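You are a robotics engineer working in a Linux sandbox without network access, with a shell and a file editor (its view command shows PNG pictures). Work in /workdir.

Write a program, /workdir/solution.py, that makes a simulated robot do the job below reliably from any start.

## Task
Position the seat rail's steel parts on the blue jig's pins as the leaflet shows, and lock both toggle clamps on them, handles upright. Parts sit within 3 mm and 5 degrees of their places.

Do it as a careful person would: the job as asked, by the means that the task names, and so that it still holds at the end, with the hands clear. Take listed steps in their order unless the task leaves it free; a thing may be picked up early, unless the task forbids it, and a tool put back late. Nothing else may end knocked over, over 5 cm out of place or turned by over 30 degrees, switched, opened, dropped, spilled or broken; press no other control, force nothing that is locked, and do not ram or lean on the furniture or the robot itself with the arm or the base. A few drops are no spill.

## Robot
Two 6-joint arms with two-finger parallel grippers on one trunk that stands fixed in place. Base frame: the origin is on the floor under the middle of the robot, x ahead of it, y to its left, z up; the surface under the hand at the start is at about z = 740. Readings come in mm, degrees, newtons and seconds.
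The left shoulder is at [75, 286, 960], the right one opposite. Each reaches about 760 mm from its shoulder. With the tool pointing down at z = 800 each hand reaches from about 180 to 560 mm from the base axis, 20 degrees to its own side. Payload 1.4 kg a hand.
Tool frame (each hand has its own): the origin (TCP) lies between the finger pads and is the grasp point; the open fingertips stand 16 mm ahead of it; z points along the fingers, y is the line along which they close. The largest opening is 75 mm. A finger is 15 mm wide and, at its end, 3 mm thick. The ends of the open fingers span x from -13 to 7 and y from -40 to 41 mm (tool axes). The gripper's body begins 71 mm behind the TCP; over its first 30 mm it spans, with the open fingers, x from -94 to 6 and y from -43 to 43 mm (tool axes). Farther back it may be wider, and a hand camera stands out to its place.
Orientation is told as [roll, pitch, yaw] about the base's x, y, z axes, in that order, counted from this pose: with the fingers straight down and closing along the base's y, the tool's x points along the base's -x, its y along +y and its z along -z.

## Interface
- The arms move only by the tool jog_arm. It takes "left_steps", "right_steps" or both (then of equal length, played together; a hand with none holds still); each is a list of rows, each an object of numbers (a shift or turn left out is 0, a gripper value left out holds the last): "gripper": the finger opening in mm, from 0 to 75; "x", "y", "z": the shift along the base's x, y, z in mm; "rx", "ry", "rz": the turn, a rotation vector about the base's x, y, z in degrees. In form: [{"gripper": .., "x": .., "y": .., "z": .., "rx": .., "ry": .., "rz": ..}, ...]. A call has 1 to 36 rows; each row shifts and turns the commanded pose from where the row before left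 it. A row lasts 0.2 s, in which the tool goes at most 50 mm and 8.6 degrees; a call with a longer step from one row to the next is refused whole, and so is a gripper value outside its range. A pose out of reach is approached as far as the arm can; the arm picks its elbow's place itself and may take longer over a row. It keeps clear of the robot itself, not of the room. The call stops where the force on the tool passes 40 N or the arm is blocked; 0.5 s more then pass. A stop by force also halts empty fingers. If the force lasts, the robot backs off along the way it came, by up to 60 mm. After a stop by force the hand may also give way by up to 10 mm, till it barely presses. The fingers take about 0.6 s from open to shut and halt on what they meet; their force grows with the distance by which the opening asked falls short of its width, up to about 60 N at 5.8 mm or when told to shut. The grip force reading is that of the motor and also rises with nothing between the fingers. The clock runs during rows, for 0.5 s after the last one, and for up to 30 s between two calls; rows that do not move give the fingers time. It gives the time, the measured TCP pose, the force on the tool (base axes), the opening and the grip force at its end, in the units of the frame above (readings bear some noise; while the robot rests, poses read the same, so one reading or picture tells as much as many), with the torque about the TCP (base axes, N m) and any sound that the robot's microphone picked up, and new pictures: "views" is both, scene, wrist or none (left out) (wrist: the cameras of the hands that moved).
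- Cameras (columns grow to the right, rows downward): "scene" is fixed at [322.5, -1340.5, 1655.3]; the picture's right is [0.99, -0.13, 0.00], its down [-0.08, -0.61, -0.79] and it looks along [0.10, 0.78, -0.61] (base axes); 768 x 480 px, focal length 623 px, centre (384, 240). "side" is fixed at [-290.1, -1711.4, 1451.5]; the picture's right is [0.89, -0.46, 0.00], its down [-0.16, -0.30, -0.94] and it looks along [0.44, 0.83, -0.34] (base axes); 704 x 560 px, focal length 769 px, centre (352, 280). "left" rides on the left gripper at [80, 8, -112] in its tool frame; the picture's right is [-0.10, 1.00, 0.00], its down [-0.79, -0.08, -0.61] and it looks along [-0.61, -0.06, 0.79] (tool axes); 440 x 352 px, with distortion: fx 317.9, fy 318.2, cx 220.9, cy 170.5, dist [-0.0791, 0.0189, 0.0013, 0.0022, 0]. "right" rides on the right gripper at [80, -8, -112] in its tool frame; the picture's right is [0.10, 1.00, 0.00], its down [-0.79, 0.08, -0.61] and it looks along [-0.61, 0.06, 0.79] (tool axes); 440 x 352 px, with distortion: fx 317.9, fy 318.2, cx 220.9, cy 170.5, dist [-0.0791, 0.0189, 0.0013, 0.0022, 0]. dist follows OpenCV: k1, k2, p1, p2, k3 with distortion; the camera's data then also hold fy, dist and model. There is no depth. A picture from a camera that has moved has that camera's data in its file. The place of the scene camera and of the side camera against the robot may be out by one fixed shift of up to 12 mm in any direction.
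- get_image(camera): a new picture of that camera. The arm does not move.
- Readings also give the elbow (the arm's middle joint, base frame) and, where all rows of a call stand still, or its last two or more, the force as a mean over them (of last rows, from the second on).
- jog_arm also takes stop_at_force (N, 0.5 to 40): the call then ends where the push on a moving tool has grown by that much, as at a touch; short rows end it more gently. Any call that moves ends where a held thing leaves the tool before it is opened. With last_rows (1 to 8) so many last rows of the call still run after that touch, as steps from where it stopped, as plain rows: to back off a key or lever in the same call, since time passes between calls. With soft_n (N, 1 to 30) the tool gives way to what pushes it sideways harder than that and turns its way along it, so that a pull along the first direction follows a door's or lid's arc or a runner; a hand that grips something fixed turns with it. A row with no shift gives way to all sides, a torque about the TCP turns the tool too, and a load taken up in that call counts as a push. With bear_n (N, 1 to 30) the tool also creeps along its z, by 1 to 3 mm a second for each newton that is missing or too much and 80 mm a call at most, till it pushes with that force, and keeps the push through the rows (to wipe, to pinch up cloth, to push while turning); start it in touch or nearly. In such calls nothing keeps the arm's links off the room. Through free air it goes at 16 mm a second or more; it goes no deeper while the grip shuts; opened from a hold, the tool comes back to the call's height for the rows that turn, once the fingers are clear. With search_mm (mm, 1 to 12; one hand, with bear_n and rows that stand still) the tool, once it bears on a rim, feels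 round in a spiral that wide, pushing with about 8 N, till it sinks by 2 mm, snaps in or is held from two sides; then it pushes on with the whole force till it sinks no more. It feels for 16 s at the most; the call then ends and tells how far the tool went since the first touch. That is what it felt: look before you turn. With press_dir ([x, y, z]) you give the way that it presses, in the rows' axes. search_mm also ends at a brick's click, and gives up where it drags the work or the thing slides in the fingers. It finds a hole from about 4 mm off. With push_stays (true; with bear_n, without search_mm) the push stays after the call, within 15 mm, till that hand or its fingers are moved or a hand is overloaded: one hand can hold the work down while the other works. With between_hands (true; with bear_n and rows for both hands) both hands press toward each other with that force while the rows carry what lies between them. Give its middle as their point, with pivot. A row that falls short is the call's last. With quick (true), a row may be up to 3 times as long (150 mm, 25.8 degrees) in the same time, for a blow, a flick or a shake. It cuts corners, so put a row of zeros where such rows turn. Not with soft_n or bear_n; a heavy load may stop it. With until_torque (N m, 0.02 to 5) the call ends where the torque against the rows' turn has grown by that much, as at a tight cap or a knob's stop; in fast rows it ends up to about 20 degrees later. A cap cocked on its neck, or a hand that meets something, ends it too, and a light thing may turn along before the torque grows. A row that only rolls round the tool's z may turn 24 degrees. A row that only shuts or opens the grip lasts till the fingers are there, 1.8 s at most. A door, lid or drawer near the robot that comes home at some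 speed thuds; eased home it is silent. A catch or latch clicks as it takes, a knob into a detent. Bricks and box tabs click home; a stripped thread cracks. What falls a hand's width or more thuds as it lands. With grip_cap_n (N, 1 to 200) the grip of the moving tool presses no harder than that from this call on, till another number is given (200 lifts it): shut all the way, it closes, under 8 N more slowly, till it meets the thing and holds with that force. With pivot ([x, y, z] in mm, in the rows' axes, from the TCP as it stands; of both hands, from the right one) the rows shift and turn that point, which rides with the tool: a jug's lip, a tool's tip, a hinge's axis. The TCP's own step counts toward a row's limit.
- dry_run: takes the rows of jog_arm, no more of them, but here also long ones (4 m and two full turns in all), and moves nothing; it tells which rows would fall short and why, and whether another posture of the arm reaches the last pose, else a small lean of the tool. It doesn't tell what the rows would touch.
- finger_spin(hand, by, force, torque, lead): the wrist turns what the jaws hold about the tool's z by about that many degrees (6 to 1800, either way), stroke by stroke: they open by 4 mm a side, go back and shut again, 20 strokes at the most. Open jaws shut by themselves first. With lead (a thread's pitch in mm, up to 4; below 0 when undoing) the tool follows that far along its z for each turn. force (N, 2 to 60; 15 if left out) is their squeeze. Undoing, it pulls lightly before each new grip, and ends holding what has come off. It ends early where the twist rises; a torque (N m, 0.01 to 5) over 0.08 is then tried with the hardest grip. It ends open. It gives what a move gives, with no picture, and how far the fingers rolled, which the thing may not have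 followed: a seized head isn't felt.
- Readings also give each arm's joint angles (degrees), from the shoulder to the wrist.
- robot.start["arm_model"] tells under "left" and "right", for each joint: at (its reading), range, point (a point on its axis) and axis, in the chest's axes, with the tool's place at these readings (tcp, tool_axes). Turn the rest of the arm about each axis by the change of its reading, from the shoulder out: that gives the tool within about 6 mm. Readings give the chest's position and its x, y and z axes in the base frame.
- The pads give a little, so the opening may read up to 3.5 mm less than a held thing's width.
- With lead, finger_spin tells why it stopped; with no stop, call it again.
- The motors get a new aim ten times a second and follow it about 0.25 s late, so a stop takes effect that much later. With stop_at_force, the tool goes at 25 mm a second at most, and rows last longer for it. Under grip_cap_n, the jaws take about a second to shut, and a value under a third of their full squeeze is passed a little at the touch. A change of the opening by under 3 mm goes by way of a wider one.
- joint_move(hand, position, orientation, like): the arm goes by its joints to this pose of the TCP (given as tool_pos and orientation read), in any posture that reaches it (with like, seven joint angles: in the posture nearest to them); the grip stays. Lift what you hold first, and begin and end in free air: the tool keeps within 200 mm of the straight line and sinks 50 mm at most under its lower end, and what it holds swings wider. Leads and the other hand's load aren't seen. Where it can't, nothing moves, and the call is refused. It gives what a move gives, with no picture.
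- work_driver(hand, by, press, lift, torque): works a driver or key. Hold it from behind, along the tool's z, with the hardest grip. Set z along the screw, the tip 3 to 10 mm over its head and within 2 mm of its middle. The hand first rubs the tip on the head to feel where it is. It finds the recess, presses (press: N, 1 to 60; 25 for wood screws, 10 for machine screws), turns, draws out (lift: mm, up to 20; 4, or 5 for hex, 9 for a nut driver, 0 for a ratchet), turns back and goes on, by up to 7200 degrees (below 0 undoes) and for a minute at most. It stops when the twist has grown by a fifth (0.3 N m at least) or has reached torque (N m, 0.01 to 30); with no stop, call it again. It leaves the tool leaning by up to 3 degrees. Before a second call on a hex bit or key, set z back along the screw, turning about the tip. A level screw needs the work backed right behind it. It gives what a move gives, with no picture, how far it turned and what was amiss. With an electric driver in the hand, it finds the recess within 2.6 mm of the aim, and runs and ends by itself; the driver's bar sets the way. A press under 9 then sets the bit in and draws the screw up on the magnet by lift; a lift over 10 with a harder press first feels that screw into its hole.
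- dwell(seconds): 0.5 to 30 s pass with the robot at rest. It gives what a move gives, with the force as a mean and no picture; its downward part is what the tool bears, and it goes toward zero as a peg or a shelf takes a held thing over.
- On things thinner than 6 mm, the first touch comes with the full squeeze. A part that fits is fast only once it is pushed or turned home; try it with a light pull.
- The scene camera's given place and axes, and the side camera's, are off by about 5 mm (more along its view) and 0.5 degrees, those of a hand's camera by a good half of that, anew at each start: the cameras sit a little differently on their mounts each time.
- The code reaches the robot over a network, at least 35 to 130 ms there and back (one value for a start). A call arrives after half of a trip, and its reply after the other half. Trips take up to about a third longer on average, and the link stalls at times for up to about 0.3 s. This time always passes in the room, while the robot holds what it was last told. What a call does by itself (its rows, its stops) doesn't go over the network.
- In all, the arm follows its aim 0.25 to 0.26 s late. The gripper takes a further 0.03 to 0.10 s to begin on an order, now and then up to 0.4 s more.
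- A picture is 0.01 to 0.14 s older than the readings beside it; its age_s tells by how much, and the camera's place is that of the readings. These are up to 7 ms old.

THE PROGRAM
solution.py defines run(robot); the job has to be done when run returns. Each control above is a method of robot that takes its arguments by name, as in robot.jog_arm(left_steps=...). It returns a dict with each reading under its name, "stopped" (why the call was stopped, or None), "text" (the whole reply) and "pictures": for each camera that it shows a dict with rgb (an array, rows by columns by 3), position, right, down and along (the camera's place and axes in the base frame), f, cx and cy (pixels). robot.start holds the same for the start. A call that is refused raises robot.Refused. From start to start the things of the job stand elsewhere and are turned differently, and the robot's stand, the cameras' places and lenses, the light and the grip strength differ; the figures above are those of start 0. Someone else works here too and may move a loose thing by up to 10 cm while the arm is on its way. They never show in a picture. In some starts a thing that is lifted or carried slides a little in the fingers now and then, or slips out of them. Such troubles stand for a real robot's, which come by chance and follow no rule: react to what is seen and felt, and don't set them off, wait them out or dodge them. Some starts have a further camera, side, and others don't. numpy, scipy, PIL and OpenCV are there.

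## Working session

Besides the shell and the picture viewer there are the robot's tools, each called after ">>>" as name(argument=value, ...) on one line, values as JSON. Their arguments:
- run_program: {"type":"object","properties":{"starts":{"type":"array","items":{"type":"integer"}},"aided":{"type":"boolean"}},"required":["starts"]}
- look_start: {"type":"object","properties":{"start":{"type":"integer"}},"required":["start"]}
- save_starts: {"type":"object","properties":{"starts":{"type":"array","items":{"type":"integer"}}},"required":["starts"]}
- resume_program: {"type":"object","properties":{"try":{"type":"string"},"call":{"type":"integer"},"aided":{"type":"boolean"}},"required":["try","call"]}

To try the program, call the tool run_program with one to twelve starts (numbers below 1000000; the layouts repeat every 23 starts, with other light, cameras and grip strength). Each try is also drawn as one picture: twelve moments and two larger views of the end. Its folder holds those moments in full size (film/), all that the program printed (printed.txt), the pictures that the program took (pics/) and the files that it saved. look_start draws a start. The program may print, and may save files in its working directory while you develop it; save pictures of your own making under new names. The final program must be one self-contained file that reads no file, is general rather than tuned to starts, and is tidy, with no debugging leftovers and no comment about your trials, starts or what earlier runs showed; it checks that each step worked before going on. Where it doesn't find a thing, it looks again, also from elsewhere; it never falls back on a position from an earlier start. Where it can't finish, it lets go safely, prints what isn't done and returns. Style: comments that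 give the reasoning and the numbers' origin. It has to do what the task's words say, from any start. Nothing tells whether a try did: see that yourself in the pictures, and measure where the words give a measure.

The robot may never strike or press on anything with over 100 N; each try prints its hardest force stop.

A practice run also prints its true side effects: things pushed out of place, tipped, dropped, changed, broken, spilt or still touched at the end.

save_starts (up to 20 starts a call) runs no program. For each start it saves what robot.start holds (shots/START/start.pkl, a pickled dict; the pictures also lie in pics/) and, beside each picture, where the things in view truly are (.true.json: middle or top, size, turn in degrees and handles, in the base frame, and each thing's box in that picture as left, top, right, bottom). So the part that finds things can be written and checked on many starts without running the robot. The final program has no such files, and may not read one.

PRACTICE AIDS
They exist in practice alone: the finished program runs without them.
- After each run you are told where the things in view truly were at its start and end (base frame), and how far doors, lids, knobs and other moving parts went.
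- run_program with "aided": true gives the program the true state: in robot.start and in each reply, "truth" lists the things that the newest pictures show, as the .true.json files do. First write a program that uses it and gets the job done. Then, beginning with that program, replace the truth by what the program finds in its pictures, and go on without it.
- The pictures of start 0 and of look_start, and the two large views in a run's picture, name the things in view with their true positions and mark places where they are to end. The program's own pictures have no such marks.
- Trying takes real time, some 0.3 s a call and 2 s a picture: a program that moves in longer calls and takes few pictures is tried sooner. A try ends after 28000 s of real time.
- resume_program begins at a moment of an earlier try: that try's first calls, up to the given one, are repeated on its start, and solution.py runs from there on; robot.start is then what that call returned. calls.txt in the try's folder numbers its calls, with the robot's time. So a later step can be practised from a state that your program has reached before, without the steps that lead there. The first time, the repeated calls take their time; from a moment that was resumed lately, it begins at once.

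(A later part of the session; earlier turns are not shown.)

View /workdir/tmp/m_seat.jpg

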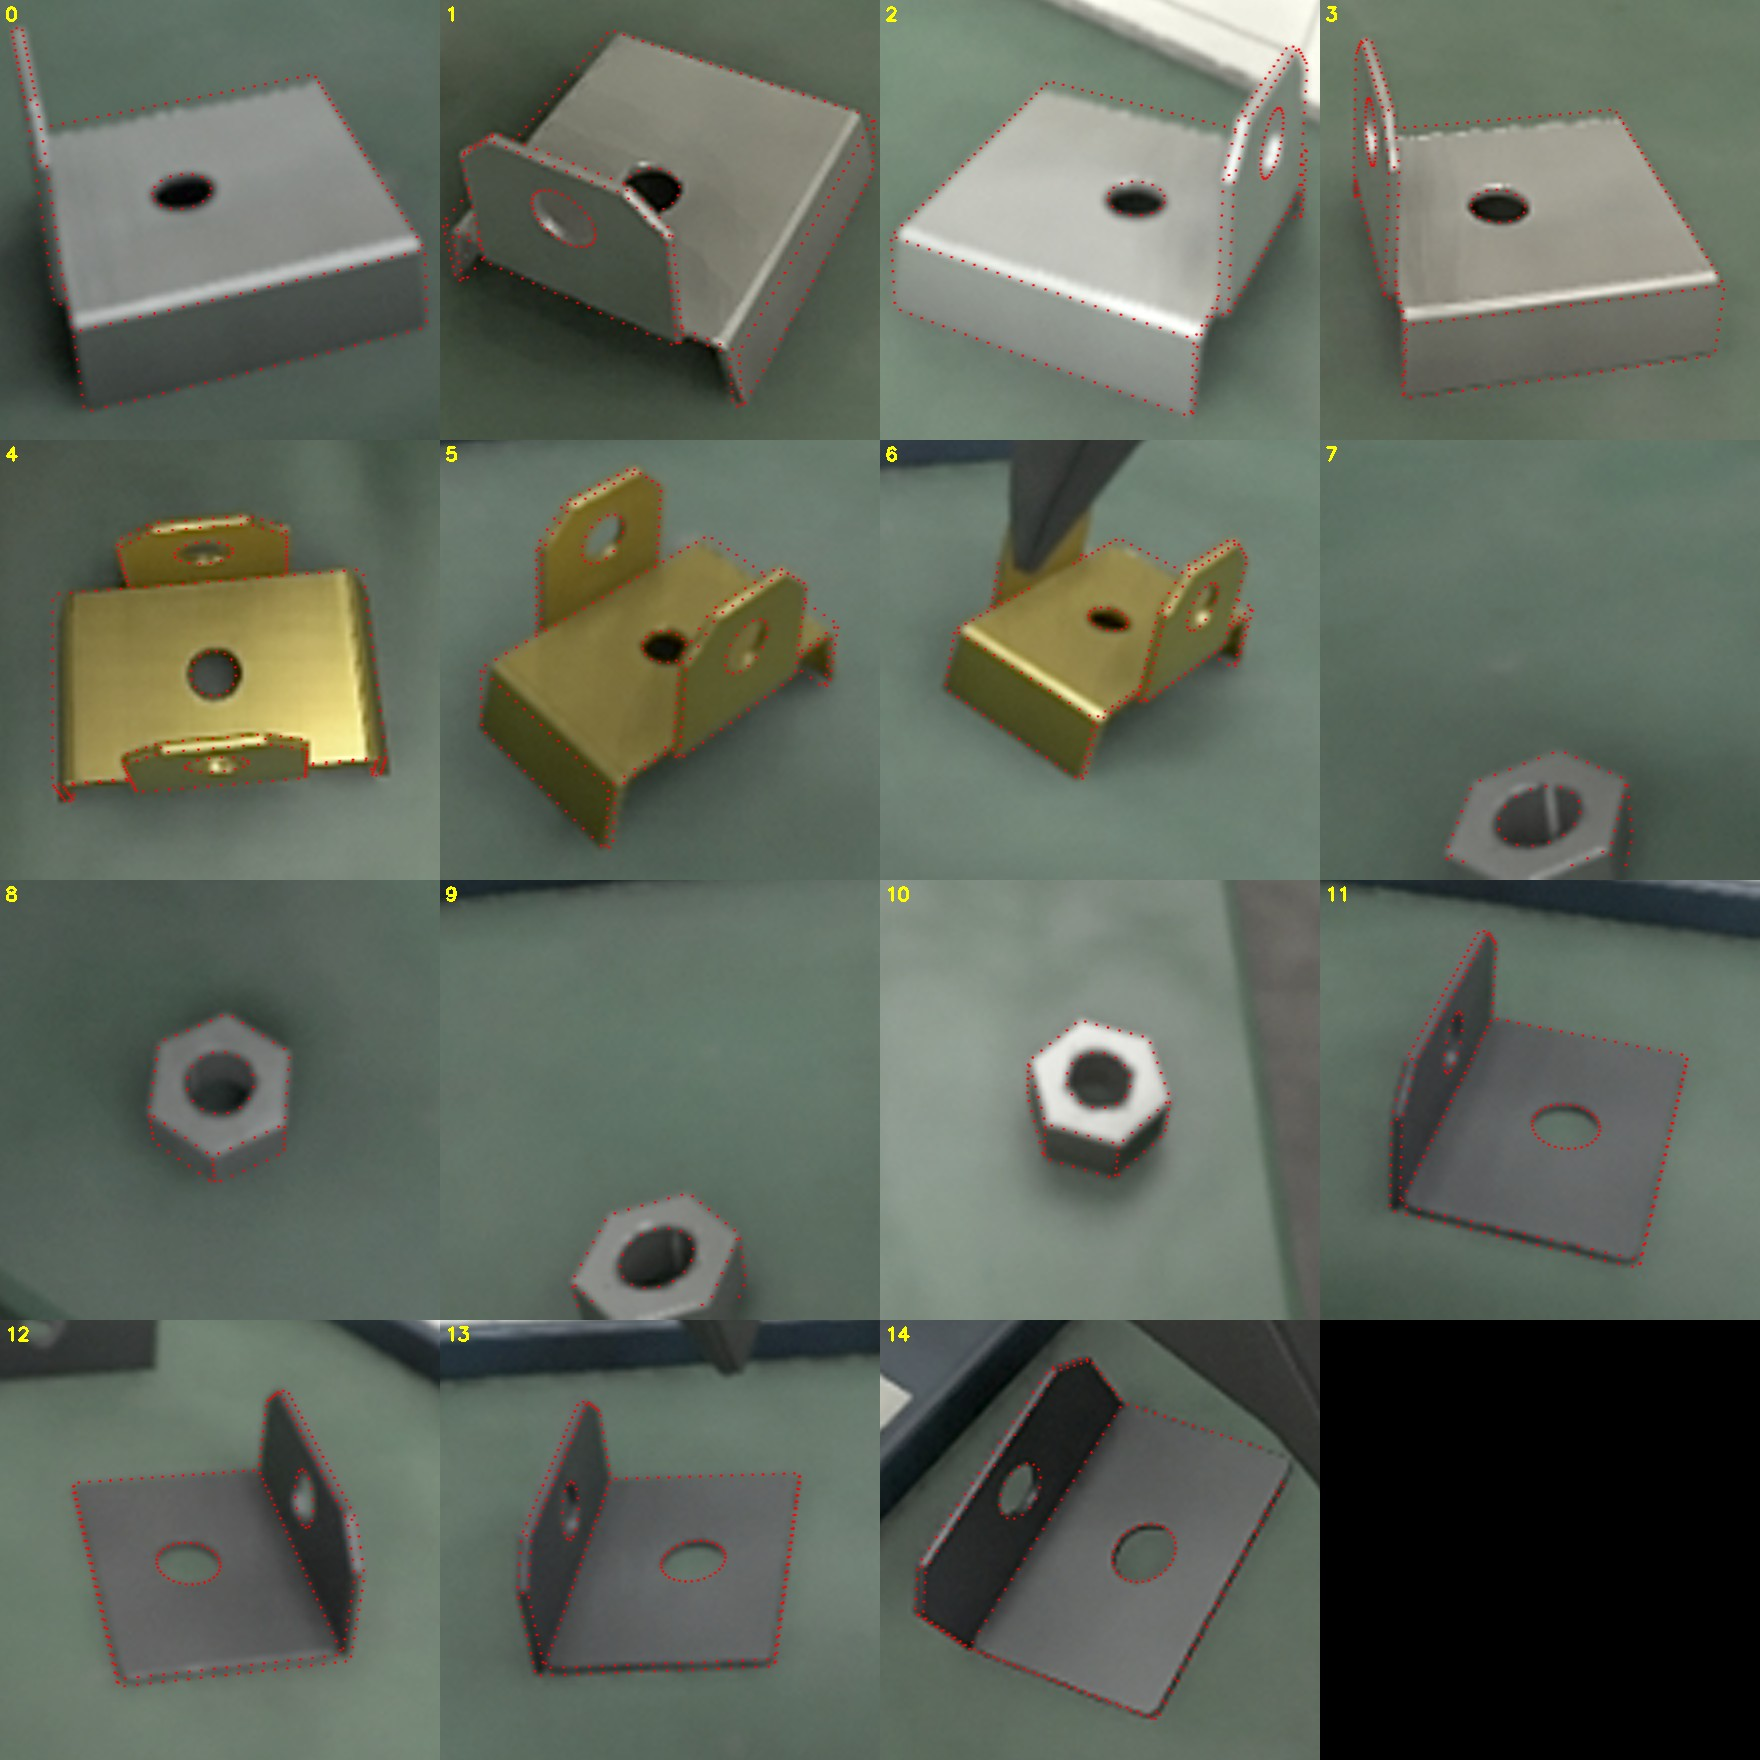

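```bash
cd /workdir && ls -la . src dev tmp runs | head -150 && wc -l src/*.py
```

```text
.:
total 64
drwxr-xr-x  9 agent agent  4096 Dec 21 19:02 .
drwxr-xr-x 22 root  root   4096 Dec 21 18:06 ..
drwxr-xr-x  2 agent agent  4096 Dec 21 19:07 dev
drwxr-xr-x  2 agent agent  4096 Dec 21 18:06 pics
drwxr-xr-x 18 agent agent  4096 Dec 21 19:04 runs
drwxr-xr-x 42 agent agent  4096 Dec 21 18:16 shots
-rw-r--r--  1 agent agent 24701 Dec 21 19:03 solution.py
drwxr-xr-x  2 agent agent  4096 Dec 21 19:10 src
drwxr-xr-x  3 agent agent  4096 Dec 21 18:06 start0
drwxr-xr-x  2 agent agent  4096 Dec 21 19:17 tmp

dev:
total 52
drwxr-xr-x 2 agent agent 4096 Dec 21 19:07 .
drwxr-xr-x 9 agent agent 4096 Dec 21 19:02 ..
-rw-r--r-- 1 agent agent 1176 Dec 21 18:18 base0.py
-rw-r--r-- 1 agent agent 1358 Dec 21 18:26 base1.py
-rw-r--r-- 1 agent agent 1633 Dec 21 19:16 env.py
-rw-r--r-- 1 agent agent 4165 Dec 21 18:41 fitdev.py
-rw-r--r-- 1 agent agent 2151 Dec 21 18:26 kin.py
-rw-r--r-- 1 agent agent 4862 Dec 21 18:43 models.py
-rw-r--r-- 1 agent agent  604 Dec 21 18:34 mont.py
-rw-r--r-- 1 agent agent 7106 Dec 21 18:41 vis.py

runs:
total 72
drwxr-xr-x 18 agent agent 4096 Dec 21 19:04 .
drwxr-xr-x  9 agent agent 4096 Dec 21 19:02 ..
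drwxr-xr-x  3 agent agent 4096 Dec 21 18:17 003_start20
drwxr-xr-x  4 agent agent 4096 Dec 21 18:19 004_start3
drwxr-xr-x  4 agent agent 4096 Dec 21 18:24 005_start3
drwxr-xr-x  4 agent agent 4096 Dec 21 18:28 006_start3
drwxr-xr-x  4 agent agent 4096 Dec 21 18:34 007_start3
drwxr-xr-x  4 agent agent 4096 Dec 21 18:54 008_start0
drwxr-xr-x  4 agent agent 4096 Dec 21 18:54 008_start1
drwxr-xr-x  4 agent agent 4096 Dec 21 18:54 008_start2
drwxr-xr-x  4 agent agent 4096 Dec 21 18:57 009_start0
drwxr-xr-x  4 agent agent 4096 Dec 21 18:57 009_start1
drwxr-xr-x  4 agent agent 4096 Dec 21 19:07 010_start0
drwxr-xr-x  4 agent agent 4096 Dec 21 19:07 010_start12
drwxr-xr-x  4 agent agent 4096 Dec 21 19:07 010_start13
drwxr-xr-x  4 agent agent 4096 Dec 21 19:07 010_start22
drwxr-xr-x  4 agent agent 4096 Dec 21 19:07 010_start5
drwxr-xr-x  4 agent agent 4096 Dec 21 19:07 010_start9

src:
total 56
drwxr-xr-x 2 agent agent  4096 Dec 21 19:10 .
drwxr-xr-x 9 agent agent  4096 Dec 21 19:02 ..
-rw-r--r-- 1 agent agent  5589 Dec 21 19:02 p1_geometry.py
-rw-r--r-- 1 agent agent  5259 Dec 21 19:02 p2_shapes.py
-rw-r--r-- 1 agent agent  6710 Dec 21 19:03 p3_kinds.py
-rw-r--r-- 1 agent agent 11240 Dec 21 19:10 p4_vision.py
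-rw-r--r-- 1 agent agent  7540 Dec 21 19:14 p5_belief.py
-rw-r--r-- 1 agent agent  4030 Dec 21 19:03 p6_arm.py

tmp:
total 156692
drwxr-xr-x 2 agent agent     4096 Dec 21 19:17 .
drwxr-xr-x 9 agent agent     4096 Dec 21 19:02 ..
-rw-r--r-- 1 agent agent      875 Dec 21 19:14 a.py
-rw-r--r-- 1 agent agent     2946 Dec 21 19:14 b.py
-rw-r--r-- 1 agent agent     1344 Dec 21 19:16 c.py
-rw-r--r-- 1 agent agent   393040 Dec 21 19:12 cal.pkl
-rw-r--r-- 1 agent agent 28552520 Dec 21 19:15 cal0.pkl
-rw-r--r-- 1 agent agent 25448868 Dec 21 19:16 cal12.pkl
-rw-r--r-- 1 agent agent 28552676 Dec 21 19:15 cal13.pkl
-rw-r--r-- 1 agent agent 24207270 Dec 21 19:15 cal22.pkl
-rw-r--r-- 1 agent agent 26690382 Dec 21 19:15 cal5.pkl
-rw-r--r-- 1 agent agent 23587183 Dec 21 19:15 cal9.pkl
-rw-r--r-- 1 agent agent     3075 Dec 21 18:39 g.py
-rw-r--r-- 1 agent agent     1160 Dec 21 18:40 grip.pkl
-rw-r--r-- 1 agent agent      745 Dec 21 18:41 j.py
-rw-r--r-- 1 agent agent     1269 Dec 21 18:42 k.py
-rw-r--r-- 1 agent agent    16869 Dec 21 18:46 layouts.pkl
-rw-r--r-- 1 agent agent    10475 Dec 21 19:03 log.pkl
-rw-r--r-- 1 agent agent   251439 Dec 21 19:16 m.jpg
-rw-r--r-- 1 agent agent   466418 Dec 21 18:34 m2.jpg
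-rw-r--r-- 1 agent agent   248612 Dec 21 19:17 m_channel.jpg
-rw-r--r-- 1 agent agent   274558 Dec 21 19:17 m_seat.jpg
-rw-r--r-- 1 agent agent     3251 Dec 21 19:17 p.py
-rw-r--r-- 1 agent agent     3113 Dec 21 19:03 run_collect.py
-rw-r--r-- 1 agent agent   406878 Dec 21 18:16 sc0.jpg
-rw-r--r-- 1 agent agent   425085 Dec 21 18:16 sc1.jpg
-rw-r--r-- 1 agent agent   419159 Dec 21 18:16 sc2.jpg
-rw-r--r-- 1 agent agent   425816 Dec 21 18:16 sc3.jpg
  146 src/p1_geometry.py
  108 src/p2_shapes.py
  132 src/p3_kinds.py
  186 src/p4_vision.py
  143 src/p5_belief.py
   78 src/p6_arm.py
  793 total
```

```bash
cd /workdir && cat src/p1_geometry.py src/p2_shapes.py
```

```text
"""Load the seat rail's steel parts on the blue jig's pins and lock both toggle clamps.

The arms are soft and truly lie up to 6 degrees from where they are read, while a
hole has to meet its pin within 3 mm. So everything is done by sight:

* Wire models of the fingers, the jig and the parts are fitted to the edges in the
  pictures, and one Kalman filter turns these fits into the places of the things and
  the errors of the arms and cameras.
* For each part a grip is chosen that is within reach and clear both where the part
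  lies and on its pins. Where there is none, the part is first set down elsewhere.
* Every step is checked in a new picture before the next one begins.

Units are mm and degrees; a pose is a 4 x 4 matrix.
"""
import itertools
import math

import cv2
import numpy as np
from scipy.spatial import ConvexHull

TABLE_Z = 740.0  # from the robot's data sheet; the filter takes up the last millimetres
HANDS = ("right", "left")
SIDE = {"right": 1.0, "left": -1.0}  # the left arm is the mirror image of the right one
RANDOM = np.random.default_rng(0)


# ---------------------------------------------------------------------------- poses

def rx(angle):
    c, s = math.cos(math.radians(angle)), math.sin(math.radians(angle))
    return np.array([[1, 0, 0], [0, c, -s], [0, s, c]])


def ry(angle):
    c, s = math.cos(math.radians(angle)), math.sin(math.radians(angle))
    return np.array([[c, 0, s], [0, 1, 0], [-s, 0, c]])


def rz(angle):
    c, s = math.cos(math.radians(angle)), math.sin(math.radians(angle))
    return np.array([[c, -s, 0], [s, c, 0], [0, 0, 1]])


def pose(R=None, p=(0, 0, 0)):
    T = np.eye(4)
    T[:3, 3] = p
    if R is not None:
        T[:3, :3] = R
    return T


def shift(x=0.0, y=0.0, z=0.0):
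    return pose(None, (x, y, z))


def lying(x, y, yaw):
    """The pose of a thing that lies on the table."""
    return pose(rz(yaw), (x, y, TABLE_Z))


def inv(T):
    return pose(T[:3, :3].T, -T[:3, :3].T @ T[:3, 3])


def carry(T, points):
    return points @ T[:3, :3].T + T[:3, 3]


def twist(v):
    """The pose for a shift and a rotation vector."""
    return pose(cv2.Rodrigues(np.radians(np.array(v[3:6], float)))[0], v[:3])


def untwist(T):
    """The shift and the rotation vector of a pose that is turned by well under 180 degrees."""
    axis = np.array([T[2, 1] - T[1, 2], T[0, 2] - T[2, 0], T[1, 0] - T[0, 1]]) / 2
    sine = np.linalg.norm(axis)
    angle = math.degrees(math.atan2(sine, (np.trace(T[:3, :3]) - 1) / 2))
    return np.concatenate([T[:3, 3], axis * (angle / sine if sine > 1e-12 else 0.0)])


def unit(v):
    return v / (np.linalg.norm(v, axis=-1, keepdims=True) + 1e-12)


def apart(A, B):
    return np.linalg.norm(A[:3, 3] - B[:3, 3])


# ------------------------------------------------------------------------ kinematics
# The link sizes and joint ranges are those of the robot's arm model, written in closed
# form: joint 1 swings the arm's plane, joints 2 to 4 bend in it, 5 and 6 tilt and roll.

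DOWN = np.diag([-1.0, 1.0, -1.0])  # the tool's axes at orientation [0, 0, 0]
UPPER_ARM, FOREARM, FOREARM_BEND, WRIST = 264.0, 252.24, 13.76, 74.0
WRIST_TO_TCP = np.array([44.0, 0.0, 166.3])
# The ranges, less 3 degrees for the friction that a command has to overcome. The elbow
# is straight at 13.8 degrees, where a small step of the tool would need a large one of it.
JOINT_MIN = np.array([-120.0, -60.0, 27.0, -85.0, 15.0, -114.0])
JOINT_MAX = np.array([120.0, 115.0, 165.0, 85.0, 165.0, 114.0])


def arm_points(hand, q):
    """Shoulder, elbow, end of the forearm and wrist centre."""
    angles = np.radians([90.0, q[1], q[1] + q[2] - FOREARM_BEND, q[1] + q[2] + q[3]])
    lengths = np.array([20.0, UPPER_ARM, FOREARM, WRIST])
    out, up = np.cumsum(lengths * np.sin(angles)), np.cumsum(lengths * np.cos(angles))
    swing = math.radians(SIDE[hand] * q[0])
    return np.array([60 + out * math.cos(swing), out * math.sin(swing) - 300 * SIDE[hand], 960 + up]).T


def forward(hand, q):
    s = SIDE[hand]
    R = rz(s * q[0]) @ ry(q[1] + q[2] + q[3] - 180) @ rx(s * (90 - q[4])) @ DOWN @ rz(s * q[5])
    return pose(R, arm_points(hand, q)[3] + R @ WRIST_TO_TCP)


def inverse(hand, T):
    """The joint angles (elbow up) for a pose; the arm is stretched out where it is too far."""
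    s = SIDE[hand]
    x, y, z = T[:3, 3] - T[:3, :3] @ WRIST_TO_TCP - (60, -300 * s, 960)
    swing = math.degrees(math.atan2(y, x))
    M = rz(-swing) @ T[:3, :3] @ DOWN
    tilt = math.degrees(math.asin(max(-1.0, min(1.0, -M[1, 2]))))
    roll = math.degrees(math.atan2(M[1, 0], M[1, 1]))
    bend = math.atan2(M[0, 2], M[2, 2]) + math.pi
    out, up = math.hypot(x, y) - 20 - WRIST * math.sin(bend), z - WRIST * math.cos(bend)
    cosine = (out ** 2 + up ** 2 - UPPER_ARM ** 2 - FOREARM ** 2) / (2 * UPPER_ARM * FOREARM)
    fold = math.acos(max(-1.0, min(1.0, cosine)))
    shoulder = math.degrees(math.atan2(out, up) - math.atan2(FOREARM * math.sin(fold), UPPER_ARM + FOREARM * math.cos(fold)))
    elbow = math.degrees(fold) + FOREARM_BEND
    return np.array([s * swing, shoulder, elbow, math.degrees(bend) - shoulder - elbow, 90 - s * tilt, -s * roll])


def leeway(q):
    """How far the joints are from the nearest end of their ranges; below 0 out of reach."""
    return min((q - JOINT_MIN).min(), (JOINT_MAX - q).min())


def read_joints(reply, hand):
    """Joint angles from the tool's pose, which is read more finely than they are."""
    roll, pitch, yaw = reply[hand + "_orientation"]
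    return inverse(hand, pose(rz(yaw) @ ry(pitch) @ rx(roll) @ DOWN, reply[hand + "_tool_pos"]))


# ---------------------------------------------------------------------------- shapes

def box(x0, x1, y0, y1, z0, z1):
    return np.array(list(itertools.product((x0, x1), (y0, y1), (z0, z1))), float)


def lathe(y, profile, sides=12):
    """An upright round body on the y axis, from (radius, height) pairs."""
    a = np.arange(sides) * 2 * np.pi / sides
    return np.vstack([np.c_[r * np.cos(a), y + r * np.sin(a), np.full(sides, z)] for r, z in profile])


def slab(half_x, outline):
    """A body that is a (y, z) outline drawn out along x."""
    return np.array([[x, y, z] for x in (-half_x, half_x) for y, z in outline], float)


def ear(y0, y1, half_x, z0, z1, cut):
    """An upright plate across the rail, with its top corners cut off."""
    outline = ((half_x, z0), (half_x, z1 - cut), (half_x - cut, z1))
    return np.array([[s * x, y, z] for y in (y0, y1) for s in (-1, 1) for x, z in outline], float)


def rim(centre, radius, normal=(0, 0, 1)):
    """The outline of a hole, in a face that looks along z or y."""
    a = np.arange(17) * np.pi / 8
    second = np.cross(normal, (1, 0, 0))
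    return centre + radius * (np.outer(np.cos(a), (1, 0, 0)) + np.outer(np.sin(a), second)), np.array(normal, float)


def both_ends(solids):
    return solids + [V * (1, -1, 1) for V in solids]


def both_sides(solids):
    return solids + [V * (-1, 1, 1) for V in solids]


class Body:
    """A union of convex solids, each given by its corners."""

    def __init__(self, solids):
        self.solids = solids
        self.hulls = [ConvexHull(V) for V in solids]
        faces = [h.equations[np.unique(h.equations.round(4), axis=0, return_index=True)[1]] for h in self.hulls]
        self.planes = np.vstack(faces).astype(np.float32)
        self.starts = np.cumsum([0] + [len(f) for f in faces[:-1]])
        corners = np.vstack(solids)
        self.low, self.high = corners.min(0), corners.max(0)
        self.middle, self.radius = (self.low + self.high) / 2, np.linalg.norm(self.high - self.low) / 2

    def distance(self, points):
        """At most the distance of each point from the body; below 0 inside it."""
        heights = self.planes[:, :3] @ points.T.astype(np.float32) + self.planes[:, 3:]
        return np.min([h.max(0) for h in np.split(heights, self.starts[1:])], axis=0)

    def hides(self, eye, points):
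        """Whether the body lies between the eye and each point."""
        rays = points - eye
        length = np.linalg.norm(rays, axis=1, keepdims=True)
        rate = (rays / length).astype(np.float32) @ self.planes[:, :3].T
        rate[np.abs(rate) < 1e-7] = 1e-7
        t = -(self.planes[:, :3] @ eye + self.planes[:, 3] + 0.05).astype(np.float32) / rate
        enter = np.maximum.reduceat(np.where(rate < 0, t, 0), self.starts, axis=1)
        leave = np.minimum.reduceat(np.where(rate > 0, t, 1e6), self.starts, axis=1)
        return ((enter < leave) & (enter < length - 0.6)).any(1)

    def skin(self, step):
        """Points on the surface, about one step apart."""
        points = list(self.solids)
        for V, hull in zip(self.solids, self.hulls):
            for corners in V[hull.simplices]:
                n = int(np.linalg.norm(corners - np.roll(corners, 1, 0), axis=1).max() / step * 2) + 1
                weights = [(i, j, n - i - j) for i in range(n + 1) for j in range(n + 1 - i)]
                points.append(np.array(weights) @ corners / n)
        points = np.vstack(points)
        return points[np.unique(np.rint(points / step), axis=0, return_index=True)[1]]


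class Wire:
    """Sample points along the edges that a body shows in a picture."""

    ROUND, SHARP, DRAWN = range(3)  # seen only as an outline; a fold; a hole or a mark

    def __init__(self, body, curves, step):
        edges = [(a, b, n, n, self.DRAWN) for V, n in curves for a, b in zip(V, V[1:])]
        for V, hull in zip(body.solids, body.hulls):
            normals = hull.equations[:, :3]
            for face, (corners, neighbours) in enumerate(zip(V[hull.simplices], hull.neighbors)):
                for k, other in enumerate(neighbours):
                    flatness = normals[face] @ normals[other]
                    if other > face and flatness < 0.999:
                        edges.append((corners[k - 1], corners[k - 2], normals[face], normals[other],
                                      self.ROUND if flatness > 0.8 else self.SHARP))
        a, b, n1, n2, sort = map(np.array, zip(*edges))
        length = np.linalg.norm(b - a, axis=1)
        count = np.ceil(length / step).astype(int)
        k = np.repeat(np.arange(len(a)), count)
        along = np.concatenate([(np.arange(c) + 0.5) / c for c in count])
        points, ways = a[k] + along[:, None] * (b - a)[k], unit(b - a)[k]
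        # Where two solids join flush, half or all of a small circle round the edge is metal.
        metal = sum(body.distance(points + 0.2 * (math.cos(t) * n1[k] + math.sin(t) * np.cross(ways, n1[k]))) < 0
                    for t in (np.arange(8) + 0.5) * np.pi / 4)
        real = (sort[k] != self.SHARP) | ((metal != 4) & (metal < 7))
        self.points, self.ways, self.n1, self.n2, self.sort, self.span = (
            v[real] for v in (points, ways, n1[k], n2[k], sort[k], (length / count)[k]))
```

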